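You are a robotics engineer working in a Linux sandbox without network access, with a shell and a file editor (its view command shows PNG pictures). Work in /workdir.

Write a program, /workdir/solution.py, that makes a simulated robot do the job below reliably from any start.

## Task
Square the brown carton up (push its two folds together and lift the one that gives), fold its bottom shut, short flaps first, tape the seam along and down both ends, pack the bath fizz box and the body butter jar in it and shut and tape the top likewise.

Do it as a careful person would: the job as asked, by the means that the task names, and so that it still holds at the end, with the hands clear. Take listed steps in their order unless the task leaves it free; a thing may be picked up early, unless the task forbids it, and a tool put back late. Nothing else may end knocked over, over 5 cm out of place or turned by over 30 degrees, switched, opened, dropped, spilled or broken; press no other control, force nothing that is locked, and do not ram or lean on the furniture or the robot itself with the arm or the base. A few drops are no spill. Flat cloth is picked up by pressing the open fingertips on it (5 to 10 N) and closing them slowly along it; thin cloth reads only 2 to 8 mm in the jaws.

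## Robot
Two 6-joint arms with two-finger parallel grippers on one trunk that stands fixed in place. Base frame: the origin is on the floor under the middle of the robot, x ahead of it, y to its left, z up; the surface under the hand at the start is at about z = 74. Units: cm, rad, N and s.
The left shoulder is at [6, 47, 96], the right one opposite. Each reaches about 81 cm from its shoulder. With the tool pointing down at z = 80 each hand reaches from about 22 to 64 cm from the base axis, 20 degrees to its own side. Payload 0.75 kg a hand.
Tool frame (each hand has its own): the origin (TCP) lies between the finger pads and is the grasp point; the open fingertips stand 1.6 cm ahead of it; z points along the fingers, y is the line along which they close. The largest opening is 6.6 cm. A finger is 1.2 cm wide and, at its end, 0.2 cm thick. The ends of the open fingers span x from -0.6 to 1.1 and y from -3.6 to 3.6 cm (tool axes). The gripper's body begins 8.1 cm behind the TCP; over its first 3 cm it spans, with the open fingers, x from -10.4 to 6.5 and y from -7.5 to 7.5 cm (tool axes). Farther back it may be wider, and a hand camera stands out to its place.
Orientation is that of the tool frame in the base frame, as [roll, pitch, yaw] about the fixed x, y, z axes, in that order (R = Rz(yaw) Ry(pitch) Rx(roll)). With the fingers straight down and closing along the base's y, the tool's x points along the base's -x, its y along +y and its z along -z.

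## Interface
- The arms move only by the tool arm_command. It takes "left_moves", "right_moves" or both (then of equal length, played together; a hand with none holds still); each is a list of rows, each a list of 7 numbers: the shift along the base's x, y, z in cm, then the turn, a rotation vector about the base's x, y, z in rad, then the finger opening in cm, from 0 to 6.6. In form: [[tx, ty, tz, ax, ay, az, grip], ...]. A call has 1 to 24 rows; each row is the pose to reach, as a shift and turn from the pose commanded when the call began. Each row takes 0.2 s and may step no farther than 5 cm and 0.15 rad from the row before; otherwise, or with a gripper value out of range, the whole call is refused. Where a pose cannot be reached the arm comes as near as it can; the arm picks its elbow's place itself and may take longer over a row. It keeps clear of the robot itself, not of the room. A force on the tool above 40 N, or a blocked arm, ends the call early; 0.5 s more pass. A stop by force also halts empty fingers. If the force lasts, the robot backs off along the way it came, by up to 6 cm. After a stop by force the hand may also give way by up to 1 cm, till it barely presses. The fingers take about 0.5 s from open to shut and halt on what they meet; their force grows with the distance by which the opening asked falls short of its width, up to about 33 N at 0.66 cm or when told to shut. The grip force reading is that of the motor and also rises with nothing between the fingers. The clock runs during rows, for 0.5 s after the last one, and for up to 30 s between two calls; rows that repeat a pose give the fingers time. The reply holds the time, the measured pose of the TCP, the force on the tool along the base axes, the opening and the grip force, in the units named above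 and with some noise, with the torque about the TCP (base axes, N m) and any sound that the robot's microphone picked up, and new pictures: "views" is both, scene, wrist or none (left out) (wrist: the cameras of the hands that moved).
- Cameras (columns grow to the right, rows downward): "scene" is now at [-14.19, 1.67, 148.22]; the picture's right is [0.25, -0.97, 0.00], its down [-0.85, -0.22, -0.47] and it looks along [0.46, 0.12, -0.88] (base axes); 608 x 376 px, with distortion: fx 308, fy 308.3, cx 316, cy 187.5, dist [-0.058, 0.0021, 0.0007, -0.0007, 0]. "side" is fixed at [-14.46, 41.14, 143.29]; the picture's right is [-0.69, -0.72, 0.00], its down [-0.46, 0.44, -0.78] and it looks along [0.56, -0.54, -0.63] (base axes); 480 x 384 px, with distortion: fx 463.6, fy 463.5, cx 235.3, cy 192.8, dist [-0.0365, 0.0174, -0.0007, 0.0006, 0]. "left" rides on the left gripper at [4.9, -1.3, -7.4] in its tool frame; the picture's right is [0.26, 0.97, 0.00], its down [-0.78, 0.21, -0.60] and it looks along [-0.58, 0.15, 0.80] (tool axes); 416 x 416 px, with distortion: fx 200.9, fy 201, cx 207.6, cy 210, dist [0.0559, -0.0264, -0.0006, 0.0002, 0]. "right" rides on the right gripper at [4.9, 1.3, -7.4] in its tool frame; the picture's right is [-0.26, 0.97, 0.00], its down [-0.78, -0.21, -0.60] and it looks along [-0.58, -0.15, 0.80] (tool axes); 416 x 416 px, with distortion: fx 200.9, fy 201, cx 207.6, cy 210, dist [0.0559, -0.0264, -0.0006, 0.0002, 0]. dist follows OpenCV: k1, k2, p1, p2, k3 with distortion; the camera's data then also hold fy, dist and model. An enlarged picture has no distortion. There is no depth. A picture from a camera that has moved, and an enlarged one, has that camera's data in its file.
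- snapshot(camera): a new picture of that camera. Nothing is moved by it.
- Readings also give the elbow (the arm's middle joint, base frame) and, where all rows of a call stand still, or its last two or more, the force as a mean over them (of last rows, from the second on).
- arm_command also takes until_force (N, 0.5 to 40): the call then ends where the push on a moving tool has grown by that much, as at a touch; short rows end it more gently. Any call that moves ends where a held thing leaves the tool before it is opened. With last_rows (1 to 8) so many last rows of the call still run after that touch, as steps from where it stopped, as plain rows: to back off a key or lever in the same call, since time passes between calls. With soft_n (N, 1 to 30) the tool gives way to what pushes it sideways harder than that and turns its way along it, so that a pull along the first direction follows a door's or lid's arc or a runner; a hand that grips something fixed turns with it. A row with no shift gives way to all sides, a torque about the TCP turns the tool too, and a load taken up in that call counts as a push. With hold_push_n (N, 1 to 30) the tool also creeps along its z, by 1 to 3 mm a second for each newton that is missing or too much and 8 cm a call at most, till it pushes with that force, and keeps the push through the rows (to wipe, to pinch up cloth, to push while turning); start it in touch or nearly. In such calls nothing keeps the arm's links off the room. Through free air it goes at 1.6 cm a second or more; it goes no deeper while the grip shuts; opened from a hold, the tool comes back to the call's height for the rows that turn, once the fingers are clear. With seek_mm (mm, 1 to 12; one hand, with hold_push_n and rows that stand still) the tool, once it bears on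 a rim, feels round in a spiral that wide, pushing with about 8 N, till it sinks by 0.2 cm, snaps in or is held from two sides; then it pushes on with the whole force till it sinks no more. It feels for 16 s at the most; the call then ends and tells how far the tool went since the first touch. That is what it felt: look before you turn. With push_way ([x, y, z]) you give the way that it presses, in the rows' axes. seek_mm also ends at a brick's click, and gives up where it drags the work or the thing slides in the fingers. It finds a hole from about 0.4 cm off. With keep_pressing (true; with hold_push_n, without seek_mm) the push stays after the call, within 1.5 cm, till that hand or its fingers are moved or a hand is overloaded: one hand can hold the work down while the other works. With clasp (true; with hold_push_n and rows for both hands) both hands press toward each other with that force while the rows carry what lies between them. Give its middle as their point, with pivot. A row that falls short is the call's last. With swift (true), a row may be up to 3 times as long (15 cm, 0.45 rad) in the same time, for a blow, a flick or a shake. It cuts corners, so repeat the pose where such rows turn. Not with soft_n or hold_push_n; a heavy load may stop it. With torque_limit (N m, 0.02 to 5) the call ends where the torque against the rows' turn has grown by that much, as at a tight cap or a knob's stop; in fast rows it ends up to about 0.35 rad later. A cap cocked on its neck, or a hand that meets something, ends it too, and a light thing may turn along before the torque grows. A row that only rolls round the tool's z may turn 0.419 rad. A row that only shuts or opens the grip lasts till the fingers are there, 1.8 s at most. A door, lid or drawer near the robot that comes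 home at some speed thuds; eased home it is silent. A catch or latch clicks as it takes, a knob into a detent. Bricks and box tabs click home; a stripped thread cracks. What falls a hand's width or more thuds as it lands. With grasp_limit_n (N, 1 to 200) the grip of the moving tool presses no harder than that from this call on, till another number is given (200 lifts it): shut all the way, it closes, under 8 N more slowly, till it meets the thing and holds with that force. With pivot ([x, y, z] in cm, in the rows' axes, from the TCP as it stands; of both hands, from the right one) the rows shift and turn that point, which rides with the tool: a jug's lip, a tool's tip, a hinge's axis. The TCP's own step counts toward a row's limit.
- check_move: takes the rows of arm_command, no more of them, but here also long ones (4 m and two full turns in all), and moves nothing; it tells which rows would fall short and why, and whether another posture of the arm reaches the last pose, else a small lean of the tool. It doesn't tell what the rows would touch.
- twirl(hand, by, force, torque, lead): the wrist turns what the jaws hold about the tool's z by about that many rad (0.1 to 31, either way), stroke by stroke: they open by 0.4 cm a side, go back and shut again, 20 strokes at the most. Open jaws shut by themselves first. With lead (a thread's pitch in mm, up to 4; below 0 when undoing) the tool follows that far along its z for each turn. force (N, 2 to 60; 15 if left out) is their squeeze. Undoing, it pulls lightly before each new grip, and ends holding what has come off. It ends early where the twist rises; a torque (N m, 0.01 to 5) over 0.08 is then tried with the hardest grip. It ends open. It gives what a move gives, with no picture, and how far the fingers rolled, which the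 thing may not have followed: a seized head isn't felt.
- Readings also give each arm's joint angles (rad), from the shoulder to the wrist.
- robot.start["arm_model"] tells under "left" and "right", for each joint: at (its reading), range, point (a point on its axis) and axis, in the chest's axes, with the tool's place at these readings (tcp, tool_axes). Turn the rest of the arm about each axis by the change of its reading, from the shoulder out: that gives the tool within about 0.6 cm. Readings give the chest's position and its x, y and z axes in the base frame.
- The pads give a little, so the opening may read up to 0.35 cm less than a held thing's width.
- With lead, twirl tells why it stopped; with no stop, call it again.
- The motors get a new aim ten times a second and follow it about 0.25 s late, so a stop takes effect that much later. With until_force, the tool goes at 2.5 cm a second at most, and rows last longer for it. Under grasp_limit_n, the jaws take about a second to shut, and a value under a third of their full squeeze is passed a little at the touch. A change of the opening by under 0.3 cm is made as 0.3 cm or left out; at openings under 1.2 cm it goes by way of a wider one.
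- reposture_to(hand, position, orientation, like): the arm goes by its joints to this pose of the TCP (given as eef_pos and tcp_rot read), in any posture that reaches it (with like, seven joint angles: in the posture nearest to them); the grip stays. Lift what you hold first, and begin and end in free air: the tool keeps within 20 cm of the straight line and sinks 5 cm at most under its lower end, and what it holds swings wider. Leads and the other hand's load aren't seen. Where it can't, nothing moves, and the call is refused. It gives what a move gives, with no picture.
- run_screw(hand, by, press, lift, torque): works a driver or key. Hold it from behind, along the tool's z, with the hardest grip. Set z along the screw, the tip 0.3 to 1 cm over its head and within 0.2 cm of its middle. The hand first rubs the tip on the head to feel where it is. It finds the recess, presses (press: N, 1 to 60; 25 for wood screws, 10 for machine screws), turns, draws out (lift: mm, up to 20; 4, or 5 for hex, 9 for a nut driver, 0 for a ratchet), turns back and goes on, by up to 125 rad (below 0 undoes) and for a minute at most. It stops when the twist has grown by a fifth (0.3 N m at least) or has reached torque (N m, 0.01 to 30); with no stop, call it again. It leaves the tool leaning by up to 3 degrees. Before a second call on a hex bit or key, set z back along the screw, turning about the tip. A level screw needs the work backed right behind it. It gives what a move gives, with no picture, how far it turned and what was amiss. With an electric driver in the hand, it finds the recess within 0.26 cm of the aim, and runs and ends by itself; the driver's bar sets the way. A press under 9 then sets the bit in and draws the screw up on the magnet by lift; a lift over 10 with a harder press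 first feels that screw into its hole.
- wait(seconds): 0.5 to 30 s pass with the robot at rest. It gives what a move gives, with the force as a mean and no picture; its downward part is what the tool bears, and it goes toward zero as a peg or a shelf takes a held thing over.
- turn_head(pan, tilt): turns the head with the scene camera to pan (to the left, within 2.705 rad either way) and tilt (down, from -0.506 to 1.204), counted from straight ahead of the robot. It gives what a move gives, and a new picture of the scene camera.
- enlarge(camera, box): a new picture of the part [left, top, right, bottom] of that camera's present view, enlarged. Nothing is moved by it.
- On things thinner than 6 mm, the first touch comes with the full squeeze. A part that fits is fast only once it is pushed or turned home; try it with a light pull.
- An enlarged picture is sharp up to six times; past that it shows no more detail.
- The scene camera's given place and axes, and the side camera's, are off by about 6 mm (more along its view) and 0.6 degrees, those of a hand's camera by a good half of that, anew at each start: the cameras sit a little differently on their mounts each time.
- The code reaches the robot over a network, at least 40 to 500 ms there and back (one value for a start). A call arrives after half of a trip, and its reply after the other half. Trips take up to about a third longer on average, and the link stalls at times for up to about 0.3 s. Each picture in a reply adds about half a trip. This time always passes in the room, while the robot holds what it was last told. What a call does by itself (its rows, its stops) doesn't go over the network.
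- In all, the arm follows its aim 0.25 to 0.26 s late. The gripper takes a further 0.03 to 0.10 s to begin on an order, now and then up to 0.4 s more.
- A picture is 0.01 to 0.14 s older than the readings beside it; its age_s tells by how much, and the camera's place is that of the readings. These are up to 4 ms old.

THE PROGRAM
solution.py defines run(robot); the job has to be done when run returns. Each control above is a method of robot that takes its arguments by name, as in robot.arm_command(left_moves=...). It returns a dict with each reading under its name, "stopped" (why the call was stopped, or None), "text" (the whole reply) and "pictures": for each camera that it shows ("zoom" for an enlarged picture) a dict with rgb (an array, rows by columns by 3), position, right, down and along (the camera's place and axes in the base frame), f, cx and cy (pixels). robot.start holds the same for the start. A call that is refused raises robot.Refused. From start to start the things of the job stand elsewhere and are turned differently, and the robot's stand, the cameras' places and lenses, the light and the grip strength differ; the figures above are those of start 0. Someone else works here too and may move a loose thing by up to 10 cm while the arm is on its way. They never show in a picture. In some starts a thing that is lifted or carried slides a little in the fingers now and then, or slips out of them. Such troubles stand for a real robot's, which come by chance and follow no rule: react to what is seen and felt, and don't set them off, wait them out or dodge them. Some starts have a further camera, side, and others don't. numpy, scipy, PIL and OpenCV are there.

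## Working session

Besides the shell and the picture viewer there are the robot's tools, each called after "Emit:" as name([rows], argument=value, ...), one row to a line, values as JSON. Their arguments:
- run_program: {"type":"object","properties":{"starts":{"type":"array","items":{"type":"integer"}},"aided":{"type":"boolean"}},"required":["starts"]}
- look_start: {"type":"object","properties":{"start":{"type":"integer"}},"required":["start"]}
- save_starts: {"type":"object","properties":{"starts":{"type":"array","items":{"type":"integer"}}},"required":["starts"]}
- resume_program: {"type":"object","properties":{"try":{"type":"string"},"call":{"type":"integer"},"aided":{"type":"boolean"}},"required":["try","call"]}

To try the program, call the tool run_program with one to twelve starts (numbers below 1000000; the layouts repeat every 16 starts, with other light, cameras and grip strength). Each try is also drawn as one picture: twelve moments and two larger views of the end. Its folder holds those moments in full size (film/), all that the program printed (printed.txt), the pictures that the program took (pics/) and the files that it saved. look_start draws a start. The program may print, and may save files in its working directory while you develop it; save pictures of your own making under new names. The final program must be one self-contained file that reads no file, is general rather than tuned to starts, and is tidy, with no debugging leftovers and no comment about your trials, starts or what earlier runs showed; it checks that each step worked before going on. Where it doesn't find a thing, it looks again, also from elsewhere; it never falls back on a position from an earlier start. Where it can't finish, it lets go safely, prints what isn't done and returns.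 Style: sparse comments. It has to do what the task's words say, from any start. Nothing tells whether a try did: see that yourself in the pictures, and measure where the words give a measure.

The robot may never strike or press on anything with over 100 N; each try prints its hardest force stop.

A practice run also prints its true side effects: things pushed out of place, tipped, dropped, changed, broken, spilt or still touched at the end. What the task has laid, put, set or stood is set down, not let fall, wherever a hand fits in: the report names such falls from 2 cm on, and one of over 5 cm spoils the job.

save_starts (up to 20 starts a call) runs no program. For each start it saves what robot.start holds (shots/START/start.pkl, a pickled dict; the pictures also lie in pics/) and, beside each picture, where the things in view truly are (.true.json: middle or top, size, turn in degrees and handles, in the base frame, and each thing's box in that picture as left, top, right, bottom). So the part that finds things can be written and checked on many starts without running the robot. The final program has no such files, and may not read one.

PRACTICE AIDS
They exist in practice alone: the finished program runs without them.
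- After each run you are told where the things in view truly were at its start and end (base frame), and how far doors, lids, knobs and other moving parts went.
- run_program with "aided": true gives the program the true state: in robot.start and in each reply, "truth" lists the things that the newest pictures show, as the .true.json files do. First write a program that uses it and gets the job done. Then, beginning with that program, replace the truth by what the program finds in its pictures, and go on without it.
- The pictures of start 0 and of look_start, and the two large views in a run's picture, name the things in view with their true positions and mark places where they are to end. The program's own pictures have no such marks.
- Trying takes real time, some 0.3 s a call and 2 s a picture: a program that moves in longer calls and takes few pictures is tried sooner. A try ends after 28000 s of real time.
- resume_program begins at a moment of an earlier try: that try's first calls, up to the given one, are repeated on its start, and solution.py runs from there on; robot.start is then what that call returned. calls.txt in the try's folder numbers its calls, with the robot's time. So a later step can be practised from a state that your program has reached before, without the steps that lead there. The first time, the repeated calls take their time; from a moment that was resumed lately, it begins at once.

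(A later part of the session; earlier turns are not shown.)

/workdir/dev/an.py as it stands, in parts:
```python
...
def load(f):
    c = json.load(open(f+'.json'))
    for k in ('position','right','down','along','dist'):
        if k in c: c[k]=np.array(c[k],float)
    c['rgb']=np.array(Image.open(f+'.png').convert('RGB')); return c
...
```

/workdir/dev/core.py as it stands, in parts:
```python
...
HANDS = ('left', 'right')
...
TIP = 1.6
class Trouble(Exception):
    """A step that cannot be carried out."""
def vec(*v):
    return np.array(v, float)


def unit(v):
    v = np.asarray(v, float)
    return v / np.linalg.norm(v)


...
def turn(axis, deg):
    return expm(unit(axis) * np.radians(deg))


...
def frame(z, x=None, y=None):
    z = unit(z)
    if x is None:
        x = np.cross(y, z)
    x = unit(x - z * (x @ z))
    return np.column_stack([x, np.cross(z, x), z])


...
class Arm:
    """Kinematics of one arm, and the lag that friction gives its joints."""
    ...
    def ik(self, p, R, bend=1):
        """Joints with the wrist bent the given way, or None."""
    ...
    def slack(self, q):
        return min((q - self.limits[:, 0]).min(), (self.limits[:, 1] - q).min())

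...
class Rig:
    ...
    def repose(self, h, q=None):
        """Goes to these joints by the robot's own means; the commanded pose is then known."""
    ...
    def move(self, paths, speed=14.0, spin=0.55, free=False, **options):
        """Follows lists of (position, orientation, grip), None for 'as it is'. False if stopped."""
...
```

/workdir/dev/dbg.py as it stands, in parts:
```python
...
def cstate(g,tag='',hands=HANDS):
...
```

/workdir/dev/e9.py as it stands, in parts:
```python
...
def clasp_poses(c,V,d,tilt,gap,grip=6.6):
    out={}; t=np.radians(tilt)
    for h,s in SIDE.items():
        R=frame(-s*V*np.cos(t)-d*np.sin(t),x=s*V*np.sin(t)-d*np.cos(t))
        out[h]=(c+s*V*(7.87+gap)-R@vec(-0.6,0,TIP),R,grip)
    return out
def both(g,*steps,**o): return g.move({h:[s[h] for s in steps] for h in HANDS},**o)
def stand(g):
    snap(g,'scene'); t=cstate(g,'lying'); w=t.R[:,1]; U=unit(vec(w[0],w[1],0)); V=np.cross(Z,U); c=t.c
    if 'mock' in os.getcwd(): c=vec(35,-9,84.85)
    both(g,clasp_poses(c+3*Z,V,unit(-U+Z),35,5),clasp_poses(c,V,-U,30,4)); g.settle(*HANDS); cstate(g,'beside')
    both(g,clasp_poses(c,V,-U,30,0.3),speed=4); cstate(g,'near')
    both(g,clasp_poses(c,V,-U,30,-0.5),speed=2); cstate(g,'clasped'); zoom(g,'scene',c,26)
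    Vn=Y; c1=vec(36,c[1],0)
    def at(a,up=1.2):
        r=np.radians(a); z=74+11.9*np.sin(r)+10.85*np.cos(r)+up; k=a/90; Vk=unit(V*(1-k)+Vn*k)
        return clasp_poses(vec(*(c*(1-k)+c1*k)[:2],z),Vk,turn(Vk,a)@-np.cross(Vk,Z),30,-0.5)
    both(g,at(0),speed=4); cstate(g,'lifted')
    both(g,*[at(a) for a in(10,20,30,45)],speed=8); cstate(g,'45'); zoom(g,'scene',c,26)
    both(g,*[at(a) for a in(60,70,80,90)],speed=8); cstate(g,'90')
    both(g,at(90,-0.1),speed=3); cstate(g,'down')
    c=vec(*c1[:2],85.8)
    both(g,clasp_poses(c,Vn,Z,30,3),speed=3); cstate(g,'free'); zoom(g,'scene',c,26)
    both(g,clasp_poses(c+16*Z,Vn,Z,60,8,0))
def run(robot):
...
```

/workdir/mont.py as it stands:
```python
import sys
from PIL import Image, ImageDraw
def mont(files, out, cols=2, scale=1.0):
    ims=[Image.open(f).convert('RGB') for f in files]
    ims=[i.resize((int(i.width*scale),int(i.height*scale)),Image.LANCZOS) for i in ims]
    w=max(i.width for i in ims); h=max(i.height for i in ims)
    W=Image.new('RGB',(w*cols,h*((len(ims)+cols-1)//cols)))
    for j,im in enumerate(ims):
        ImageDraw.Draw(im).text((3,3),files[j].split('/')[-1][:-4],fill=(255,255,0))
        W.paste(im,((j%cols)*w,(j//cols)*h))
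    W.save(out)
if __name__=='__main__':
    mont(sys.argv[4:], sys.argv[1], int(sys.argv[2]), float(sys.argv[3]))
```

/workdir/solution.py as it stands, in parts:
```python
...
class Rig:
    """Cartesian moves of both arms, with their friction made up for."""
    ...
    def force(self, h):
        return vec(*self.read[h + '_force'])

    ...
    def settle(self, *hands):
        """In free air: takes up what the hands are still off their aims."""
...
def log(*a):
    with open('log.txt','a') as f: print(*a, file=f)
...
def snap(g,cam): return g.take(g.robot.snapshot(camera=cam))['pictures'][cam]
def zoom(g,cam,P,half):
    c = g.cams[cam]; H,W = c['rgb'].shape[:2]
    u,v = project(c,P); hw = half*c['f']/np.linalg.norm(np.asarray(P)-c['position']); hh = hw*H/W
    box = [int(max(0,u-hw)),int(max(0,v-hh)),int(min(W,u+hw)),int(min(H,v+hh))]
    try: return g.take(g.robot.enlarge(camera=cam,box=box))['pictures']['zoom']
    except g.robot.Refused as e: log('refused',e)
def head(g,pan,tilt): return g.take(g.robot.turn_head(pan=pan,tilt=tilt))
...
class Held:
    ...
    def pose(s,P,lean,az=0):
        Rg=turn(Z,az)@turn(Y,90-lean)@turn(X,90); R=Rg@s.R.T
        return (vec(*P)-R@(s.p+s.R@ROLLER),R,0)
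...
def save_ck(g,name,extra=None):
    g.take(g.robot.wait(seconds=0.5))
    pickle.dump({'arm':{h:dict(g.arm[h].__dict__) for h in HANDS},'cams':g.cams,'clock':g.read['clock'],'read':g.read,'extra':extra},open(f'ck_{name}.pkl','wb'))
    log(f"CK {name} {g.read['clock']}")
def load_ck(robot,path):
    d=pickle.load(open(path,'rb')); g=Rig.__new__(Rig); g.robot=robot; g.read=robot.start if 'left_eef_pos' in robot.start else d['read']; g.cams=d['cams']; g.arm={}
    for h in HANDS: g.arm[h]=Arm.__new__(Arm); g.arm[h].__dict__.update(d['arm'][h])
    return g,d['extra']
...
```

```bash
cd /workdir; python3 - <<'E'
s=open('dev/e9.py').read()
s=s.replace("both(g,clasp_poses(c+3*Z,V,unit(-U+Z),35,5),clasp_poses(c,V,-U,30,4)); g.settle","d=unit(Z-U); both(g,clasp_poses(c+5*Z,V,d,30,5),free=True); both(g,clasp_poses(c,V,d,30,3)); g.settle")
s=s.replace("clasp_poses(c,V,-U,30,0.3)","clasp_poses(c,V,d,30,0.3)").replace("clasp_poses(c,V,-U,30,-0.5)","clasp_poses(c,V,d,30,-0.5)")
s=s.replace("turn(Vk,a)@-np.cross(Vk,Z)","turn(Vk,a+45)@-np.cross(Vk,Z)")
s=s.replace("both(g,clasp_poses(c,Vn,Z,30,3),speed=3)","both(g,clasp_poses(c,Vn,unit(X+Z),30,3),speed=3)").replace("both(g,clasp_poses(c+16*Z,Vn,Z,60,8,0))","both(g,clasp_poses(c+16*Z,Vn,Z,70,10,0),free=True)")
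open('dev/e9.py','w').write(s)
E
cat dev/core.py dev/dbg.py dev/e9.py > solution.py; python3 dev/mock.py 12
```

```text
calls 39 clock 73
left qmin [ 0.46  0.1   1.36  0.02  0.45 -1.23] qmax [0.98 0.63 2.24 2.92 1.36 2.5 ]
right qmin [ 0.24 -0.01  1.21 -0.01  0.52 -2.68] qmax [1.04 0.64 2.51 2.26 1.61 2.72]Traceback (most recent call last):
  File "/workdir/dev/mock.py", line 37, in <module>
    try: runpy.run_path('/workdir/solution.py')['run'](m)
         ~~~~~~~~~~~~~~~~~~~~~~~~~~~~~~~~~~~~~~~~~~~~~^^^
  File "/workdir/solution.py", line 456, in run
    stand(g); snap(g,'scene'); cstate(g,'standing'); save_ck(g,'standing')
    ~~~~~^^^
  File "/workdir/solution.py", line 445, in stand
    both(g,*[at(a) for a in(10,20,30,45)],speed=8); cstate(g,'45'); zoom(g,'scene',c,26)
    ~~~~^^^^^^^^^^^^^^^^^^^^^^^^^^^^^^^^^^^^^^^^^^
  File "/workdir/solution.py", line 433, in both
    def both(g,*steps,**o): return g.move({h:[s[h] for s in steps] for h in HANDS},**o)
                                   ~~~~~~^^^^^^^^^^^^^^^^^^^^^^^^^^^^^^^^^^^^^^^^^^^^^^
  File "/workdir/solution.py", line 221, in move
    rows = self.plan(paths, min(speed, 20), min(spin, 0.65), free)
  File "/workdir/solution.py", line 210, in plan
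    for row in self.stretch(dict(q), last, speed, spin, free):
               ~~~~~~~~~~~~^^^^^^^^^^^^^^^^^^^^^^^^^^^^^^^^^^
  File "/workdir/solution.py", line 199, in stretch
    raise Trouble('a wrist would have to flip over')
<run_path>.Trouble: a wrist would have to flip over
```

```bash
cd /workdir; cat > dev/reach2.py <<'E'
import sys,pickle; sys.path.insert(0,'/workdir/dev')
from core import *
np.set_printoptions(precision=2,suppress=True,linewidth=170)
st=pickle.load(open('/workdir/shots/12/start.pkl','rb')); A={h:Arm(st,h) for h in HANDS}
SIDE={'left':1,'right':-1}
def cp(h,c,V,d,tilt,flip=1):
    s=SIDE[h]; t=np.radians(tilt); R=frame(-s*V*np.cos(t)-d*np.sin(t),x=flip*(s*V*np.sin(t)-d*np.cos(t)))
    return c+s*V*7.4-R@vec(-0.6,0,TIP),R
def rate(h,P):
    out=[]
    for b in(1,-1):
        Q=[A[h].ik(*p,b) for p in P]
        if any(q is None for q in Q): continue
        Q=np.array(Q)
        if np.abs(np.diff(Q,axis=0)).max()>1: continue
        out.append(f"b{b:+d} slack {min(A[h].slack(q) for q in Q):.2f} q5 {np.abs(Q[:,4]).min():.2f}")
    return ' / '.join(out) or 'NO'
if __name__=='__main__':
  for d0,d1,z0,z1 in((45,135,84.9,85.9),(60,150,84.9,85.9),(75,165,84.9,85.9),(0,90,84.9,85.9),(165,75,84.9,79)):
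    for tilt in(20,30,40):
      for c in((36,-5),(36,-13)):
        print(d0,d1,tilt,c,end=' ')
        for h in HANDS:
            P=[cp(h,vec(*c,z0+(z1-z0)*k+6.5*np.sin(np.pi*k)),Y,turn(Y,d0+(d1-d0)*k)@-X,tilt) for k in np.linspace(0,1,19)]
            print('|',h,rate(h,P),end=' ')
        print()
E
python3 dev/reach2.py
```

```text
45 135 20 (36, -5) | left b-1 slack 0.50 q5 0.82 | right b-1 slack 0.54 q5 0.99 
45 135 20 (36, -13) | left b-1 slack 0.39 q5 0.67 | right b-1 slack 0.44 q5 1.12 
45 135 30 (36, -5) | left b-1 slack 0.50 q5 0.58 | right b-1 slack 0.55 q5 0.76 
45 135 30 (36, -13) | left b-1 slack 0.38 q5 0.43 | right b-1 slack 0.46 q5 0.90 
45 135 40 (36, -5) | left b-1 slack 0.48 q5 0.33 | right b-1 slack 0.52 q5 0.50 
45 135 40 (36, -13) | left b-1 slack 0.33 q5 0.18 | right b-1 slack 0.44 q5 0.66 
60 150 20 (36, -5) | left b-1 slack 0.45 q5 0.85 | right b-1 slack 0.45 q5 1.01 
60 150 20 (36, -13) | left b-1 slack 0.34 q5 0.70 | right b-1 slack 0.36 q5 1.14 
60 150 30 (36, -5) | left b-1 slack 0.42 q5 0.61 | right b-1 slack 0.42 q5 0.79 
60 150 30 (36, -13) | left b-1 slack 0.29 q5 0.47 | right b-1 slack 0.33 q5 0.92 
60 150 40 (36, -5) | left b-1 slack 0.37 q5 0.37 | right b-1 slack 0.35 q5 0.55 
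60 150 40 (36, -13) | left b-1 slack 0.22 q5 0.23 | right b-1 slack 0.27 q5 0.69 
75 165 20 (36, -5) | left b+1 slack 0.11 q5 0.88 / b-1 slack 0.39 q5 0.88 | right b-1 slack 0.35 q5 1.04 
75 165 20 (36, -13) | left b+1 slack 0.21 q5 0.74 / b-1 slack 0.29 q5 0.74 | right b-1 slack 0.27 q5 1.15 
75 165 30 (36, -5) | left b+1 slack 0.25 q5 0.66 / b-1 slack 0.34 q5 0.66 | right b+1 slack 0.15 q5 0.82 / b-1 slack 0.29 q5 0.82 
75 165 30 (36, -13) | left b+1 slack 0.22 q5 0.52 / b-1 slack 0.22 q5 0.52 | right b+1 slack 0.10 q5 0.94 / b-1 slack 0.21 q5 0.94 
75 165 40 (36, -5) | left b+1 slack 0.27 q5 0.43 / b-1 slack 0.27 q5 0.43 | right b+1 slack 0.35 q5 0.59 / b-1 slack 0.20 q5 0.59 
75 165 40 (36, -13) | left b+1 slack 0.11 q5 0.33 / b-1 slack 0.11 q5 0.33 | right b+1 slack 0.28 q5 0.73 / b-1 slack 0.12 q5 0.73 
0 90 20 (36, -5) | left b-1 slack 0.46 q5 0.80 | right b-1 slack 0.34 q5 0.98 
0 90 20 (36, -13) | left b-1 slack 0.39 q5 0.65 | right b-1 slack 0.26 q5 1.12 
0 90 30 (36, -5) | left b-1 slack 0.47 q5 0.55 | right b-1 slack 0.30 q5 0.73 
0 90 30 (36, -13) | left b-1 slack 0.40 q5 0.40 | right b-1 slack 0.18 q5 0.88 
0 90 40 (36, -5) | left b-1 slack 0.47 q5 0.27 | right b-1 slack 0.27 q5 0.45 
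0 90 40 (36, -13) | left b-1 slack 0.39 q5 0.13 | right b-1 slack 0.10 q5 0.62 
165 75 20 (36, -5) | left b-1 slack 0.37 q5 0.94 | right b-1 slack 0.35 q5 1.08 
165 75 20 (36, -13) | left b+1 slack 0.08 q5 0.80 / b-1 slack 0.26 q5 0.80 | right b-1 slack 0.27 q5 1.17 
165 75 30 (36, -5) | left b+1 slack 0.06 q5 0.72 / b-1 slack 0.31 q5 0.72 | right b-1 slack 0.29 q5 0.87 
165 75 30 (36, -13) | left b+1 slack 0.19 q5 0.58 / b-1 slack 0.19 q5 0.58 | right b-1 slack 0.21 q5 0.97 
165 75 40 (36, -5) | left b+1 slack 0.23 q5 0.49 / b-1 slack 0.24 q5 0.49 | right b+1 slack 0.06 q5 0.65 / b-1 slack 0.20 q5 0.65 
165 75 40 (36, -13) | left b+1 slack 0.08 q5 0.35 / b-1 slack 0.08 q5 0.35 | right b-1 slack 0.13 q5 0.76 
```

```bash
cd /workdir; python3 - <<'E'
s=open('dev/e9.py').read()
s=s.replace("both(g,clasp_poses(c+5*Z,V,d,30,5),free=True);","""rebend(g,clasp_poses(c+12*Z,V,d,30,8),-1);""")
s=s.replace("both(g,clasp_poses(c+16*Z,Vn,Z,70,10,0),free=True)","both(g,clasp_poses(c+14*Z,Vn,unit(X+Z),30,8))")
s=s.replace("def stand(g):","""def rebend(g,poses,bend):
    g.move({h:[(vec(*g.arm[h].p[:2],max(g.arm[h].p[2],poses[h][0][2])),None,poses[h][2])] for h in poses})
    for h,(p,R,_) in poses.items():
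        q=g.arm[h].ik(p,R,bend)
        if q is None: raise Trouble('no ik')
        g.repose(h,q)
    cstate(g,'rebent')
def stand(g):""")
open('dev/e9.py','w').write(s)
E
cat dev/core.py dev/dbg.py dev/e9.py > solution.py; python3 dev/mock.py 12
```

```text
calls 48 clock 76
left qmin [ 0.46  0.1   1.36 -1.85 -1.29 -1.23] qmax [0.98 0.78 2.26 0.73 1.36 1.99]
right qmin [ 0.08 -0.01  1.21 -2.05 -1.6  -2.68] qmax [1.04 0.64 2.52 1.64 1.61 1.78]
```

Emit:
run_program(starts=[12,28], aided=true)

```text
start 12: the program ran to its end; ended at 81 s after 46 calls; force stops 0; side effects: none; picture: runs/016_start12/film.png
truly, at the start (base frame, cm): brown carton middle [34.7, -2.0, 74.2], turned -87.0 degrees; bath fizz box middle [46.5, 24.6, 77.4], turned -86.0 degrees; brown carton inside top [31.0, -2.2, 81.8], turned -87.0 degrees; body butter jar middle [37.4, 24.4, 77.6], turned -89.0 degrees; order board middle [41.7, 24.5, 74.4], turned -89.0 degrees; brown carton left bottom flap middle [26.9, 0.6, 74.8], turned to 0.0 degrees (shut 90.0, open 0.0); brown carton front bottom flap middle [26.6, -2.4, 74.2], turned to 0.0 degrees (shut 90.0, open 0.0); brown carton left wall middle [34.6, 1.0, 74.8], turned to 2.0 degrees (shut 90.0, open 0.0); brown carton back bottom flap middle [27.4, -17.4, 75.1], turned to 0.0 degrees (shut 90.0, open 0.0); brown carton back wall middle [35.6, -16.9, 75.1], turned to 178.0 degrees (shut 90.0, open 0.0); brown carton left top flap middle [42.3, 1.5, 74.8], turned to 0.0 degrees (shut 90.0, open 0.0); brown carton front top flap middle [42.9, -1.5, 74.2], turned to 0.0 degrees (shut 90.0, open 0.0); brown carton back top flap middle [43.7, -16.5, 75.1], turned to 0.0 degrees (shut 90.0, open 0.0)
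truly, at the end (base frame, cm): brown carton middle [35.3, -1.4, 84.9], turned 90.0 degrees; bath fizz box middle [46.5, 24.6, 77.4], turned -86.0 degrees; brown carton inside top [31.6, -9.1, 84.8], turned 90.0 degrees; body butter jar middle [37.4, 24.4, 77.6], turned -89.0 degrees; brown carton left wall middle [35.3, -9.1, 95.5], turned to 90.2 degrees (shut 90.0, open 0.0); brown carton back wall middle [35.3, -16.8, 84.9], turned to 89.8 degrees (shut 90.0, open 0.0); brown carton left top flap middle [43.0, -9.1, 95.5], turned to 0.0 degrees (shut 90.0, open 0.0); brown carton front top flap middle [43.4, -1.4, 84.9], turned to 0.0 degrees (shut 90.0, open 0.0); brown carton left bottom flap middle [27.5, -9.1, 95.5], turned to 0.0 degrees (shut 90.0, open 0.0); brown carton back top flap middle [43.4, -16.7, 84.9], turned to 0.0 degrees (shut 90.0, open 0.0); brown carton back bottom flap middle [27.2, -16.8, 84.9], turned to 0.0 degrees (shut 90.0, open 0.0); brown carton front bottom flap middle [27.1, -1.4, 84.9], turned to 0.0 degrees (shut 90.0, open 0.0); red tape gun middle [41.0, -43.0, 76.9], turned 10.0 degrees; order board middle [41.7, 24.5, 74.4], turned -89.0 degrees; brown carton right wall middle [35.3, -9.0, 74.2], turned to 90.2 degrees (shut 90.0, open 0.0); brown carton right top flap middle [43.0, -9.0, 74.2], turned to 0.0 degrees (shut 90.0, open 0.0)
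truly, parts that move: brown carton left bottom flap turns from 90 (shut) to 0 (open) degrees: 0 at the start, 0 to 0 on the way, 0 at the end; brown carton front bottom flap turns from 90 (shut) to 0 (open) degrees: 0 at the start, 0 to 0 on the way, 0 at the end; brown carton left wall turns from 90 (shut) to 0 (open) degrees: 2 at the start, 2 to 135 on the way, 90.2 at the end; brown carton back bottom flap turns from 90 (shut) to 0 (open) degrees: 0 at the start, 0 to 0 on the way, 0 at the end; brown carton back wall turns from 90 (shut) to 0 (open) degrees: 178 at the start, 45 to 178 on the way, 89.8 at the end; brown carton left top flap turns from 90 (shut) to 0 (open) degrees: 0 at the start, 0 to 0 on the way, 0 at the end; brown carton front top flap turns from 90 (shut) to 0 (open) degrees: 0 at the start, 0 to 0 on the way, 0 at the end; brown carton back top flap turns from 90 (shut) to 0 (open) degrees: 0 at the start, 0 to 0 on the way, 0 at the end

start 28: the program ran to its end; ended at 76 s after 46 calls; force stops 0; side effects: none; picture: runs/016_start28/film.png
truly, at the start (base frame, cm): brown carton middle [34.7, -2.0, 74.2], turned -87.0 degrees; bath fizz box middle [46.5, 24.6, 77.4], turned -86.0 degrees; brown carton inside top [31.0, -2.2, 81.8], turned -87.0 degrees; body butter jar middle [37.4, 24.4, 77.6], turned -89.0 degrees; brown carton back wall middle [35.6, -16.9, 75.1], turned to 178.0 degrees (shut 90.0, open 0.0); brown carton back bottom flap middle [27.4, -17.4, 75.1], turned to 0.0 degrees (shut 90.0, open 0.0); brown carton back top flap middle [43.7, -16.5, 75.1], turned to 0.0 degrees (shut 90.0, open 0.0); brown carton left wall middle [34.6, 1.0, 74.8], turned to 2.0 degrees (shut 90.0, open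 0.0); brown carton front bottom flap middle [26.6, -2.4, 74.2], turned to 0.0 degrees (shut 90.0, open 0.0); brown carton left bottom flap middle [26.9, 0.6, 74.8], turned to 0.0 degrees (shut 90.0, open 0.0); brown carton front top flap middle [42.9, -1.5, 74.2], turned to 0.0 degrees (shut 90.0, open 0.0); brown carton left top flap middle [42.3, 1.5, 74.8], turned to 0.0 degrees (shut 90.0, open 0.0); order board middle [41.7, 24.5, 74.4], turned -89.0 degrees; red tape gun middle [41.0, -43.0, 76.9], turned 10.0 degrees; carton leaflet middle [73.2, -5.2, 87.3], turned -96.0 degrees
truly, at the end (base frame, cm): brown carton middle [33.2, 0.5, 84.6], turned -79.0 degrees; bath fizz box middle [46.5, 24.6, 77.4], turned -86.0 degrees; brown carton inside top [31.0, -7.6, 86.0], turned -79.0 degrees; body butter jar middle [37.4, 24.4, 77.6], turned -89.0 degrees; brown carton left top flap middle [41.9, -3.7, 95.2], turned to 0.0 degrees (shut 90.0, open 0.0); brown carton left wall middle [34.3, -5.2, 95.2], turned to 79.7 degrees (shut 90.0, open 0.0); brown carton front top flap middle [41.2, 2.1, 84.6], turned to -0.0 degrees (shut 90.0, open 0.0); brown carton back wall middle [36.2, -14.5, 84.7], turned to 100.3 degrees (shut 90.0, open 0.0); brown carton back bottom flap middle [28.2, -16.1, 84.7], turned to 0.0 degrees (shut 90.0, open 0.0); brown carton left bottom flap middle [26.7, -6.7, 95.2], turned to 0.0 degrees (shut 90.0, open 0.0); brown carton back top flap middle [44.1, -13.0, 84.7], turned to 0.0 degrees (shut 90.0, open 0.0); brown carton front bottom flap middle [25.2, -1.0, 84.6], turned to -0.0 degrees (shut 90.0, open 0.0); order board middle [41.7, 24.5, 74.4], turned -89.0 degrees; red tape gun middle [41.0, -43.0, 76.9], turned 10.0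 degrees; brown carton right wall middle [35.0, -8.8, 74.2], turned to 79.7 degrees (shut 90.0, open 0.0); brown carton right bottom flap middle [27.4, -10.3, 74.2], turned to 0.2 degrees (shut 90.0, open 0.0)
truly, parts that move: brown carton back wall turns from 90 (shut) to 0 (open) degrees: 178 at the start, 45 to 178 on the way, 100.3 at the end; brown carton back bottom flap turns from 90 (shut) to 0 (open) degrees: 0 at the start, 0 to 0 on the way, 0 at the end; brown carton back top flap turns from 90 (shut) to 0 (open) degrees: 0 at the start, 0 to 0 on the way, 0 at the end; brown carton left wall turns from 90 (shut) to 0 (open) degrees: 2 at the start, 2 to 135 on the way, 79.7 at the end; brown carton front bottom flap turns from 90 (shut) to 0 (open) degrees: 0 at the start, 0 to 0 on the way, -0 at the end; brown carton left bottom flap turns from 90 (shut) to 0 (open) degrees: 0 at the start, 0 to 0 on the way, 0 at the end; brown carton front top flap turns from 90 (shut) to 0 (open) degrees: 0 at the start, 0 to 0 on the way, -0 at the end; brown carton left top flap turns from 90 (shut) to 0 (open) degrees: 0 at the start, 0 to 0 on the way, 0 at the end
```

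```bash
cd /workdir; cat runs/016_start12/log.txt; tail -18 runs/016_start28/log.txt; python3 mont.py pics/m.png 3 0.8 runs/016_start12/pics/*zoom.png runs/016_start28/pics/*zoom.png
```

```text
up t=17 c=35.2,-9.2,76.4 e1=0.04,-1.00,-0.00 top=1.00,0.04,0.00 th=15 B[0 0 - 0] T[0 0 - 0] | l 34.7,8.4,74.4 e=0.6,0.7,-0.0 F=-11,21,11 | r 36.3,-27.0,78.0 e=0.3,-0.6,0.1 F=-1,-10,-9 
at (25, 0) t=18 c=35.2,-8.8,77.4 e1=0.04,-1.00,-0.00 top=1.00,0.04,-0.00 th=24 B[0 0 - 0] T[0 0 - 0] | l 34.8,8.5,74.4 e=0.6,0.4,0.1 F=7,-6,-0 | r 36.1,-26.2,80.0 e=0.2,-0.4,0.1 F=-2,-8,-8 
at (40, 8) t=20 c=34.9,-8.7,79.2 e1=0.05,-0.99,-0.10 top=1.00,0.05,0.01 th=35 B[0 0 - 0] T[0 0 - 0] | l 34.5,8.2,76.5 e=0.3,0.6,-0.3 F=-1,5,-10 | r 36.1,-25.8,81.5 e=0.2,-0.2,-0.0 F=-1,-5,-9 
at (60, 20) t=21 c=35.0,-8.8,82.1 e1=0.04,-0.96,-0.29 top=1.00,0.04,-0.00 th=55 B[0 0 - 0] T[0 0 - 0] | l 34.7,7.2,80.5 e=0.5,0.5,-0.1 F=-2,3,-8 | r 36.0,-24.8,83.3 e=0.2,-0.2,0.1 F=-2,-6,-8 
at (75, 28) t=22 c=35.0,-8.8,84.3 e1=0.04,-0.90,-0.43 top=1.00,0.05,-0.00 th=72 B[0 0 - 0] T[0 0 - 0] | l 34.6,5.9,83.3 e=0.3,0.5,0.0 F=-1,7,-6 | r 36.1,-23.7,84.8 e=0.3,-0.2,0.2 F=-1,-5,-7 
at (90, 37) t=24 c=35.0,-8.8,86.5 e1=0.04,-0.82,-0.57 top=1.00,0.05,0.00 th=90 B[0 0 - 0] T[0 0 - 0] | l 34.7,4.2,86.2 e=0.3,0.3,0.1 F=1,2,-7 | r 36.1,-22.0,86.1 e=0.3,-0.1,0.6 F=-1,-6,-3 
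at (105, 46) t=26 c=34.8,-8.7,88.2 e1=0.03,-0.72,-0.70 top=1.00,0.04,0.00 th=106 B[0 0 - 0] T[0 0 - 0] | l 34.8,2.4,88.7 e=0.3,0.3,0.2 F=0,2,-8 | r 35.7,-20.0,87.1 e=0.1,0.1,0.7 F=-2,-5,-2 
at (120, 56) t=27 c=35.0,-8.7,89.7 e1=0.03,-0.57,-0.82 top=1.00,0.05,0.00 th=123 B[0 0 - 0] T[0 0 - 0] | l 34.9,0.2,91.2 e=0.3,0.2,0.3 F=-1,2,-8 | r 35.8,-17.8,87.7 e=0.3,0.3,0.7 F=-7,-10,8 
at (133, 66) t=28 c=35.1,-8.6,90.6 e1=0.02,-0.48,-0.87 top=1.00,0.04,-0.01 th=135 B[0 0 - 0] T[0 0 - 0] | l 35.1,-1.3,92.5 e=0.4,0.6,-0.2 F=-10,18,-1 | r 35.8,-16.0,88.2 e=0.4,0.0,0.8 F=-11,-16,12 
held t=40 c=35.2,-8.6,90.6 e1=0.02,-0.47,-0.88 top=1.00,0.04,-0.00 th=135 B[0 0 -0 0] T[0 0 -0 0] | l 35.2,-1.4,92.6 e=0.5,0.5,-0.1 F=-8,15,1 | r 35.9,-16.0,88.1 e=0.4,0.0,0.7 F=-6,-14,9 
at (120, 68) t=41 c=35.5,-8.7,90.0 e1=0.02,-0.43,-0.90 top=1.00,0.04,-0.00 th=122 B[0 0 -0 0] T[0 0 -0 0] | l 34.9,-0.1,93.1 e=0.3,0.5,0.1 F=10,-11,-2 | r 36.2,-17.3,86.4 e=0.7,-0.0,0.9 F=2,-5,13 
at (108, 72) t=42 c=35.3,-8.9,88.6 e1=0.00,-0.30,-0.95 top=1.00,0.01,0.00 th=108 B[0 0 -0 0] T[0 0 -0 0] | l 34.9,0.5,94.3 e=0.3,0.2,0.8 F=0,2,-5 | r 35.6,-18.1,82.5 e=0.0,-0.1,0.1 F=4,-1,6 
at (100, 78) t=44 c=35.3,-9.0,87.3 e1=0.00,-0.21,-0.98 top=1.00,0.01,0.00 th=99 B[0 0 -0 0] T[0 0 -0 0] | l 35.2,0.4,94.9 e=0.6,0.2,0.9 F=-8,12,3 | r 35.8,-18.0,79.4 e=0.2,-0.2,0.1 F=3,-4,6 
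at (97, 85) t=46 c=35.4,-8.9,86.3 e1=0.00,-0.10,-1.00 top=1.00,0.02,0.00 th=96 B[0 0 -0 0] T[0 0 -0 0] | l 35.1,-0.4,95.4 e=0.4,0.3,1.0 F=-8,12,2 | r 35.9,-17.0,77.0 e=0.4,0.1,0.1 F=-8,-6,5 
at (95, 91) t=47 c=35.5,-9.2,85.4 e1=-0.00,0.01,-1.00 top=1.00,0.02,-0.00 th=95 B[0 0 -0 0] T[0 0 -0 0] | l 35.2,-1.5,95.4 e=0.5,0.2,0.9 F=-8,12,0 | r 35.9,-16.2,75.1 e=0.4,0.1,0.1 F=-8,-6,6 
released t=50 c=35.3,-9.1,84.9 e1=-0.00,0.02,-1.00 top=1.00,0.00,0.00 th=91 B[0 0 0 0] T[0 0 0 0] | l 35.1,4.6,94.7 e=0.4,0.2,0.3 F=10,-12,0 | r 35.4,-20.2,77.0 e=0.0,0.2,-0.0 F=7,4,-10 
CK lying 51.2
lying t=51 c=35.3,-9.1,84.9 e1=-0.00,0.02,-1.00 top=1.00,0.00,0.00 th=91 B[0 0 0 0] T[0 0 0 0] | l 35.1,4.6,94.7 e=0.4,0.3,0.3 F=10,-12,1 | r 35.4,-20.2,77.1 e=-0.0,0.2,0.0 F=7,4,-10 
rebent t=60 c=35.3,-9.1,84.9 e1=-0.00,0.02,-1.00 top=1.00,0.00,-0.00 th=91 B[0 0 0 0] T[0 0 - 0] | l 35.6,7.0,94.8 e=-0.0,0.0,0.0 F=8,-9,-5 | r 35.8,-25.3,96.4 e=-0.0,0.0,-0.1 F=2,3,4 
beside t=63 c=35.3,-9.1,84.9 e1=-0.00,0.02,-1.00 top=1.00,0.00,0.00 th=91 B[0 0 0 0] T[0 0 0 0] | l 35.5,2.2,84.3 e=-0.1,0.1,-0.2 F=3,-2,5 | r 35.5,-20.4,84.3 e=-0.2,-0.1,-0.2 F=4,2,4 
near t=65 c=35.3,-9.1,84.9 e1=-0.00,0.02,-1.00 top=1.00,0.00,0.00 th=91 B[0 0 0 0] T[0 0 0 0] | l 35.5,-0.6,84.0 e=-0.1,0.1,-0.5 F=-6,9,5 | r 35.6,-17.6,84.3 e=-0.1,-0.0,-0.2 F=-6,-4,5 
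clasped t=66 c=35.3,-9.1,84.9 e1=-0.00,0.02,-1.00 top=1.00,0.00,0.00 th=91 B[0 0 0 0] T[0 0 0 0] | l 35.6,-1.3,83.9 e=0.0,0.2,-0.6 F=-5,9,5 | r 35.5,-17.0,84.2 e=-0.2,-0.2,-0.3 F=-8,-5,5 
lifted t=67 c=35.3,-9.1,84.9 e1=-0.00,0.02,-1.00 top=1.00,0.00,0.00 th=91 B[0 0 0 0] T[0 0 0 0] | l 35.3,-1.0,84.6 e=-0.3,0.4,-1.0 F=6,-8,-10 | r 35.1,-16.9,85.2 e=-0.6,-0.0,-0.5 F=6,2,-11 
45 t=71 c=35.3,-9.0,84.9 e1=-0.00,0.00,-1.00 top=1.00,0.01,0.00 th=90 B[0 0 0 0] T[0 0 0 0] | l 35.7,-1.1,90.1 e=0.1,0.3,-0.6 F=-9,9,3 | r 35.4,-16.9,90.5 e=-0.2,-0.1,-0.3 F=-9,-3,2 
90 t=74 c=35.3,-9.1,84.9 e1=-0.00,0.01,-1.00 top=1.00,0.00,0.00 th=90 B[0 0 0 0] T[0 0 0 0] | l 35.9,-1.3,86.3 e=0.3,0.2,-0.4 F=-10,11,5 | r 35.5,-17.0,86.4 e=-0.2,-0.2,-0.3 F=-10,-5,4 
down t=75 c=35.3,-9.1,84.9 e1=-0.00,0.00,-1.00 top=1.00,0.00,0.00 th=90 B[0 0 0 0] T[0 0 0 0] | l 36.1,-1.2,84.8 e=0.4,0.3,-0.6 F=-10,11,5 | r 35.7,-17.0,85.2 e=0.0,-0.2,-0.2 F=-9,-7,5 
free t=77 c=35.3,-9.1,84.9 e1=-0.00,0.00,-1.00 top=1.00,0.00,0.00 th=90 B[0 0 0 0] T[0 0 0 0] | l 35.5,2.3,85.0 e=-0.1,0.2,-0.4 F=9,-8,-8 | r 35.1,-20.3,85.3 e=-0.5,-0.0,-0.2 F=10,3,-9 
standing t=79 c=35.3,-9.1,84.9 e1=0.00,0.00,-1.00 top=1.00,0.00,0.00 th=90 B[0 0 - 0] T[0 0 0 0] | l 35.5,7.1,99.6 e=-0.1,0.1,0.2 F=-0,-1,-7 | r 35.4,-25.2,99.2 e=-0.3,0.2,-0.3 F=-1,2,-7 
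CK standing 80.8
at (108, 72) t=40 c=35.5,-9.2,88.6 e1=0.01,-0.30,-0.95 top=1.00,0.04,-0.00 th=108 B[-0 0 -0 0] T[-0 0 -0 0] | l 34.8,0.2,94.3 e=0.2,-0.1,0.8 F=-1,2,-3 | r 35.9,-18.4,82.5 e=0.3,-0.4,0.1 F=2,-4,7 
at (100, 78) t=41 c=35.5,-9.3,87.1 e1=0.01,-0.21,-0.98 top=1.00,0.04,0.00 th=98 B[-0 0 -0 0] T[-0 0 -0 0] | l 35.0,0.1,94.9 e=0.4,-0.0,0.9 F=-8,12,4 | r 35.7,-18.3,79.1 e=0.2,-0.5,-0.1 F=-0,-7,7 
at (97, 85) t=42 c=35.6,-9.4,86.3 e1=0.00,-0.09,-1.00 top=1.00,0.06,-0.00 th=96 B[-0 0 -0 0] T[-0 0 -0 0] | l 35.0,-0.9,95.4 e=0.3,-0.1,1.0 F=-7,11,4 | r 35.8,-17.4,76.9 e=0.3,-0.3,-0.0 F=-7,-10,6 
at (95, 91) t=44 c=35.6,-9.4,85.4 e1=-0.00,0.02,-1.00 top=1.00,0.07,-0.00 th=95 B[-0 0 -0 0] T[-0 0 -0 0] | l 35.0,-1.9,95.5 e=0.3,-0.2,1.0 F=-8,11,4 | r 35.7,-16.4,75.0 e=0.2,-0.0,-0.1 F=-6,-7,6 
released t=47 c=35.4,-6.7,84.5 e1=0.02,-0.25,-0.97 top=1.00,0.07,0.00 th=76 B[-0 0 0 0] T[-0 0 0 0] | l 34.9,4.3,94.6 e=0.2,-0.1,0.1 F=10,-13,0 | r 35.3,-20.3,76.9 e=-0.2,0.1,-0.2 F=8,5,-9 
CK lying 47.9
lying t=48 c=35.4,-6.7,84.5 e1=0.02,-0.25,-0.97 top=1.00,0.07,0.00 th=76 B[-0 0 0 0] T[-0 0 0 0] | l 34.8,4.3,94.6 e=0.1,-0.1,0.1 F=10,-12,-0 | r 35.2,-20.3,77.0 e=-0.2,0.1,-0.1 F=7,3,-10 
rebent t=56 c=35.4,-6.7,84.5 e1=0.02,-0.25,-0.97 top=1.00,0.07,0.00 th=76 B[-0 0 0 0] T[-0 0 - 0] | l 34.7,9.5,94.5 e=-0.0,0.0,-0.1 F=7,-9,-6 | r 37.0,-22.7,96.1 e=-0.0,0.0,0.0 F=1,3,4 
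beside t=59 c=35.4,-6.7,84.5 e1=0.02,-0.25,-0.97 top=1.00,0.07,0.00 th=76 B[-0 0 0 0] T[-0 0 0 0] | l 35.1,4.7,83.8 e=0.1,0.1,-0.3 F=0,-2,3 | r 36.3,-17.9,84.0 e=-0.2,-0.1,-0.2 F=3,2,4 
near t=60 c=35.4,-6.7,84.5 e1=0.02,-0.25,-0.97 top=1.00,0.07,0.00 th=76 B[-0 0 0 0] T[-0 0 0 0] | l 35.3,1.8,83.8 e=0.0,0.0,-0.3 F=-4,8,5 | r 36.3,-15.2,83.9 e=-0.0,-0.1,-0.3 F=-7,-5,6 
clasped t=62 c=36.7,-6.4,84.5 e1=-0.04,-0.26,-0.97 top=0.99,-0.14,-0.00 th=75 B[-0 0 0 0] T[-0 0 0 0] | l 35.5,1.2,83.7 e=0.2,0.2,-0.4 F=-5,10,6 | r 36.3,-14.4,83.8 e=0.0,-0.1,-0.3 F=-7,-7,6 
lifted t=63 c=36.6,-6.8,84.6 e1=-0.03,-0.23,-0.97 top=0.99,-0.13,0.00 th=77 B[-0 0 0 0] T[-0 0 0 0] | l 35.1,1.2,84.8 e=-0.1,0.1,-0.8 F=5,-8,-10 | r 35.9,-14.4,85.1 e=-0.4,-0.1,-0.6 F=7,2,-11 
45 t=66 c=36.2,-7.8,84.6 e1=0.00,-0.20,-0.98 top=1.00,0.02,-0.00 th=79 B[-0 0 0 0] T[-0 0 0 0] | l 35.9,1.3,90.4 e=0.4,0.3,-0.4 F=-9,8,2 | r 35.7,-14.4,90.3 e=-0.2,-0.1,-0.4 F=-10,-3,2 
90 t=69 c=34.8,-7.2,85.0 e1=0.03,-0.17,-0.99 top=0.98,0.18,-0.00 th=78 B[-0 0 0 0] T[-0 0 - 0] | l 36.0,1.4,86.3 e=0.4,0.3,-0.4 F=-11,8,4 | r 35.6,-14.5,86.5 e=-0.0,-0.2,-0.3 F=-9,-6,4 
down t=70 c=34.6,-7.0,84.9 e1=0.03,-0.18,-0.98 top=0.98,0.19,-0.00 th=78 B[-0 0 0 0] T[-0 0 - 0] | l 36.1,1.4,84.8 e=0.5,0.4,-0.6 F=-10,10,5 | r 35.8,-14.5,85.1 e=0.2,-0.2,-0.3 F=-7,-6,6 
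free t=72 c=34.7,-7.0,84.7 e1=0.03,-0.18,-0.98 top=0.98,0.19,-0.00 th=80 B[-0 0 0 0] T[-0 0 - 0] | l 35.8,4.8,85.0 e=0.1,0.3,-0.4 F=10,-8,-9 | r 35.2,-17.9,85.1 e=-0.5,-0.0,-0.3 F=11,3,-7 
standing t=74 c=34.7,-7.0,84.7 e1=0.03,-0.18,-0.98 top=0.98,0.19,-0.00 th=80 B[-0 0 0 0] T[-0 0 - 0] | l 35.9,9.9,99.3 e=0.2,0.4,-0.1 F=-2,-1,-7 | r 35.4,-22.8,99.4 e=-0.2,0.0,-0.0 F=-2,1,-8 
CK standing 75.9
```

View /workdir/pics/m.png

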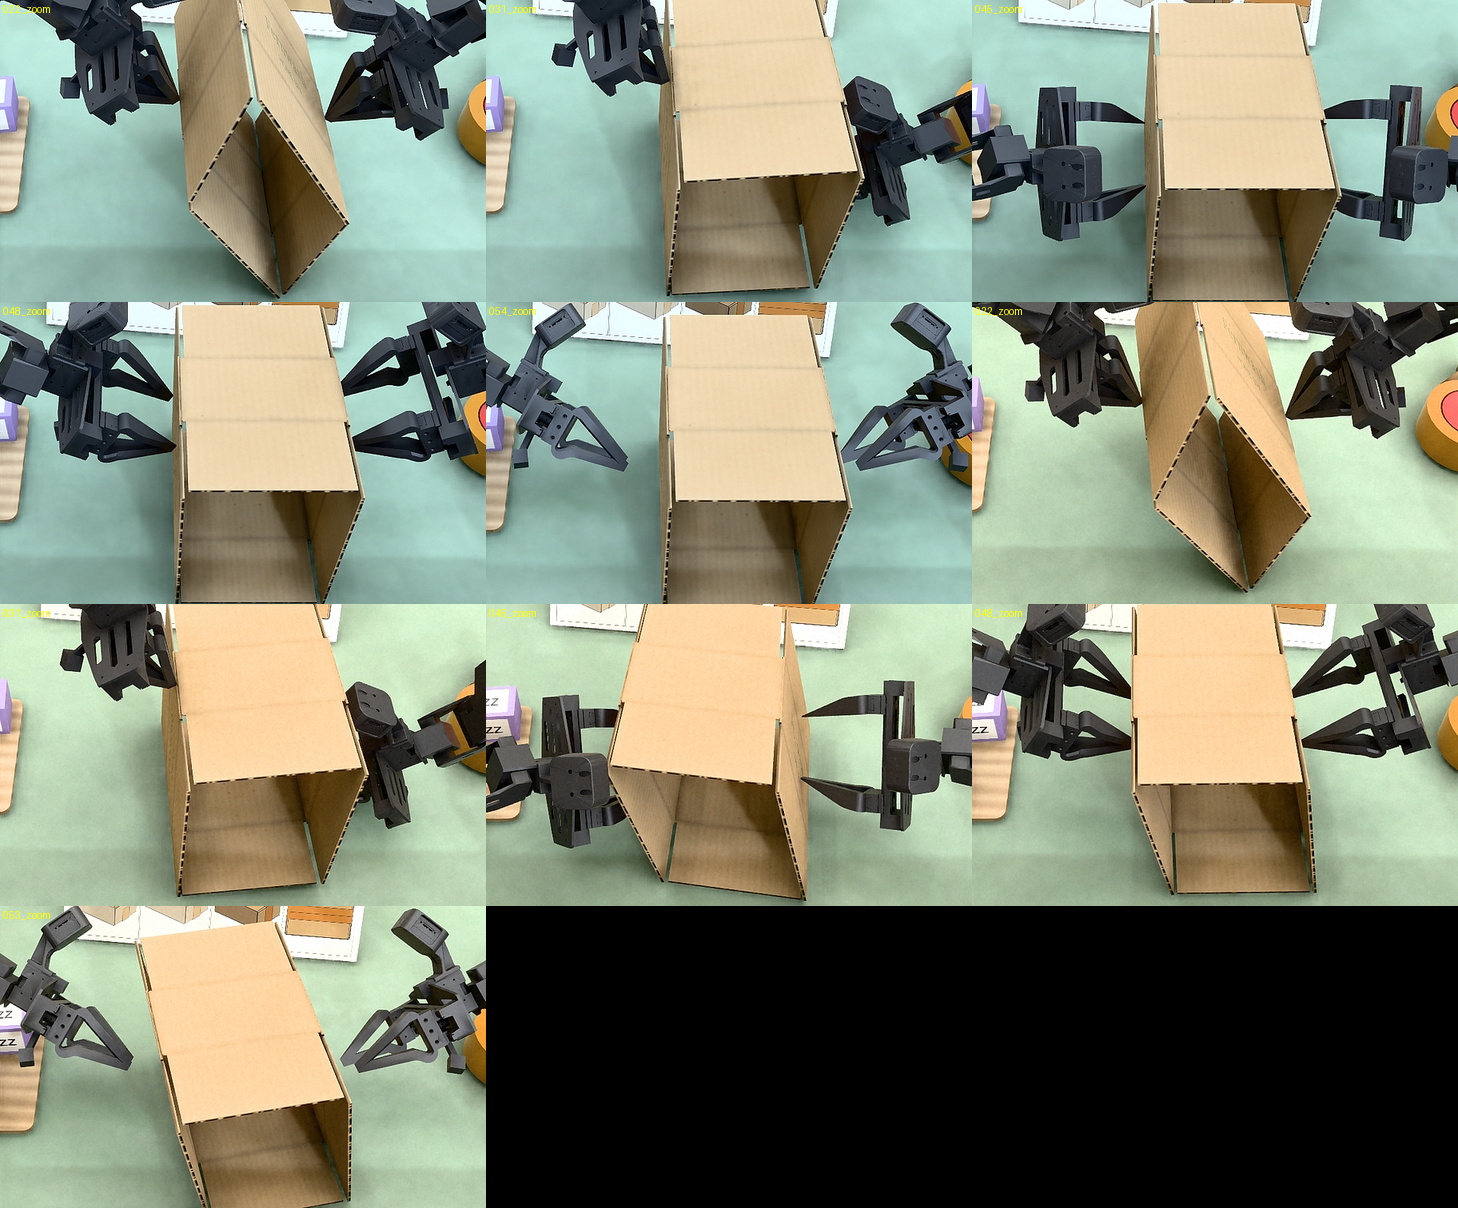

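```bash
cd /workdir; cat > res.py <<'E'
#!/usr/bin/env python3
"""res.py FILE RUN CK : builds solution.py resuming from a checkpoint, prints the call number"""
import sys,re,os,glob
src=''.join(open(f'/workdir/dev/{n}.py').read() for n in sys.argv[1].split(','))
if len(sys.argv)>2:
    run=sys.argv[2]; d=f'/workdir/runs/{run}'
    t=float(re.search(rf'CK {sys.argv[3]} (\S+)',open(d+'/log.txt').read()).group(1))
    L=[l.split() for l in open(d+'/calls.txt') if l[0].isdigit()]
    k=min((l for l in L if 'wait' in l),key=lambda l:abs(float(l[1])-t)); print('resume',run,'call',k)
    src+=f"\nCK={d+'/ck_'+sys.argv[3]+'.pkl'!r}\nSTAGE={sys.argv[3]!r}\n"
else: src+="\nCK=STAGE=None\n"
open('/workdir/solution.py','w').write(src)
E
chmod +x res.py
python3 - <<'E'
s=open('/workdir/dev/e9.py').read()
a=s.index('def stand(g):')
s=s[:a]+'''def squeeze(g,pose,V,want=14):
    both(g,pose(0.5),speed=4); base=(g.force('left')-g.force('right'))@V
    for gap in np.arange(-0.4,-2.2,-0.3):
        both(g,pose(gap),speed=2); f=(g.force('left')-g.force('right'))@V-base; cstate(g,f'squeeze {gap:.1f} f={f:.0f}')
        if f>want: break
    return gap
def stand(g):
    snap(g,'scene'); t=cstate(g,'lying'); w=t.R[:,1]; U=unit(vec(w[0],w[1],0)); V=np.cross(Z,U); c=t.c
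    if 'mock' in os.getcwd(): c=vec(35,-9,84.85)
    c=vec(c[0],c[1],85.3)
    d=-U; rebend(g,clasp_poses(c+12*Z,V,unit(Z-U),25,8),-1); both(g,clasp_poses(c,V,d,25,4)); g.settle(*HANDS); cstate(g,'beside')
    gap=squeeze(g,lambda k:clasp_poses(c,V,d,25,k),V); zoom(g,'scene',c,26)
    Vn=Y; c1=vec(36,c[1],0)
    def at(a,up=1.8):
        r=np.radians(a); z=74+11.9*np.sin(r)+10.85*np.cos(r)+up; k=a/90; Vk=unit(V*(1-k)+Vn*k)
        return clasp_poses(vec(*(c*(1-k)+c1*k)[:2],z),Vk,turn(Vk,a)@-np.cross(Vk,Z),25,gap)
    both(g,at(0,2.5),speed=4); cstate(g,'lifted')
    both(g,*[at(a) for a in(10,20,30,45)],speed=8); cstate(g,'45'); zoom(g,'scene',c,26)
    both(g,*[at(a) for a in(60,70,80,90)],speed=8); cstate(g,'90')
    both(g,at(90,0.2),speed=3); cstate(g,'down')
    c=vec(*c1[:2],86.1)
    both(g,clasp_poses(c,Vn,Z,25,3),speed=3); cstate(g,'free'); zoom(g,'scene',c,26)
    both(g,clasp_poses(c+14*Z,Vn,Z,25,8))
STAGES=[('lying',square),('standing',stand)]
def run(robot):
    todo=STAGES
    if CK and 'mock' not in os.getcwd():
        g,extra=load_ck(robot,CK); todo=STAGES[[s[0] for s in STAGES].index(STAGE)+1:]
    else:
        g = Rig(robot)
        for h in HANDS: g.repose(h)
        head(g,0.0,0.85)
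    for name,f in todo:
        f(g); snap(g,'scene'); cstate(g,name); save_ck(g,name)
'''
open('/workdir/dev/e9.py','w').write(s)
E
./res.py core,dbg,e9 016_start28 lying; python3 dev/mock.py 12
```

```text
resume 016_start28 call ['27', '47.9', 's', 'wait']
calls 55 clock 82
left qmin [ 0.46  0.1   1.36 -1.7  -1.35 -1.55] qmax [1.02 0.78 2.31 0.73 1.36 1.2 ]
right qmin [ 0.07 -0.04  1.21 -1.91 -1.59 -2.68] qmax [1.04 0.69 2.55 1.64 1.61 1.03]
```

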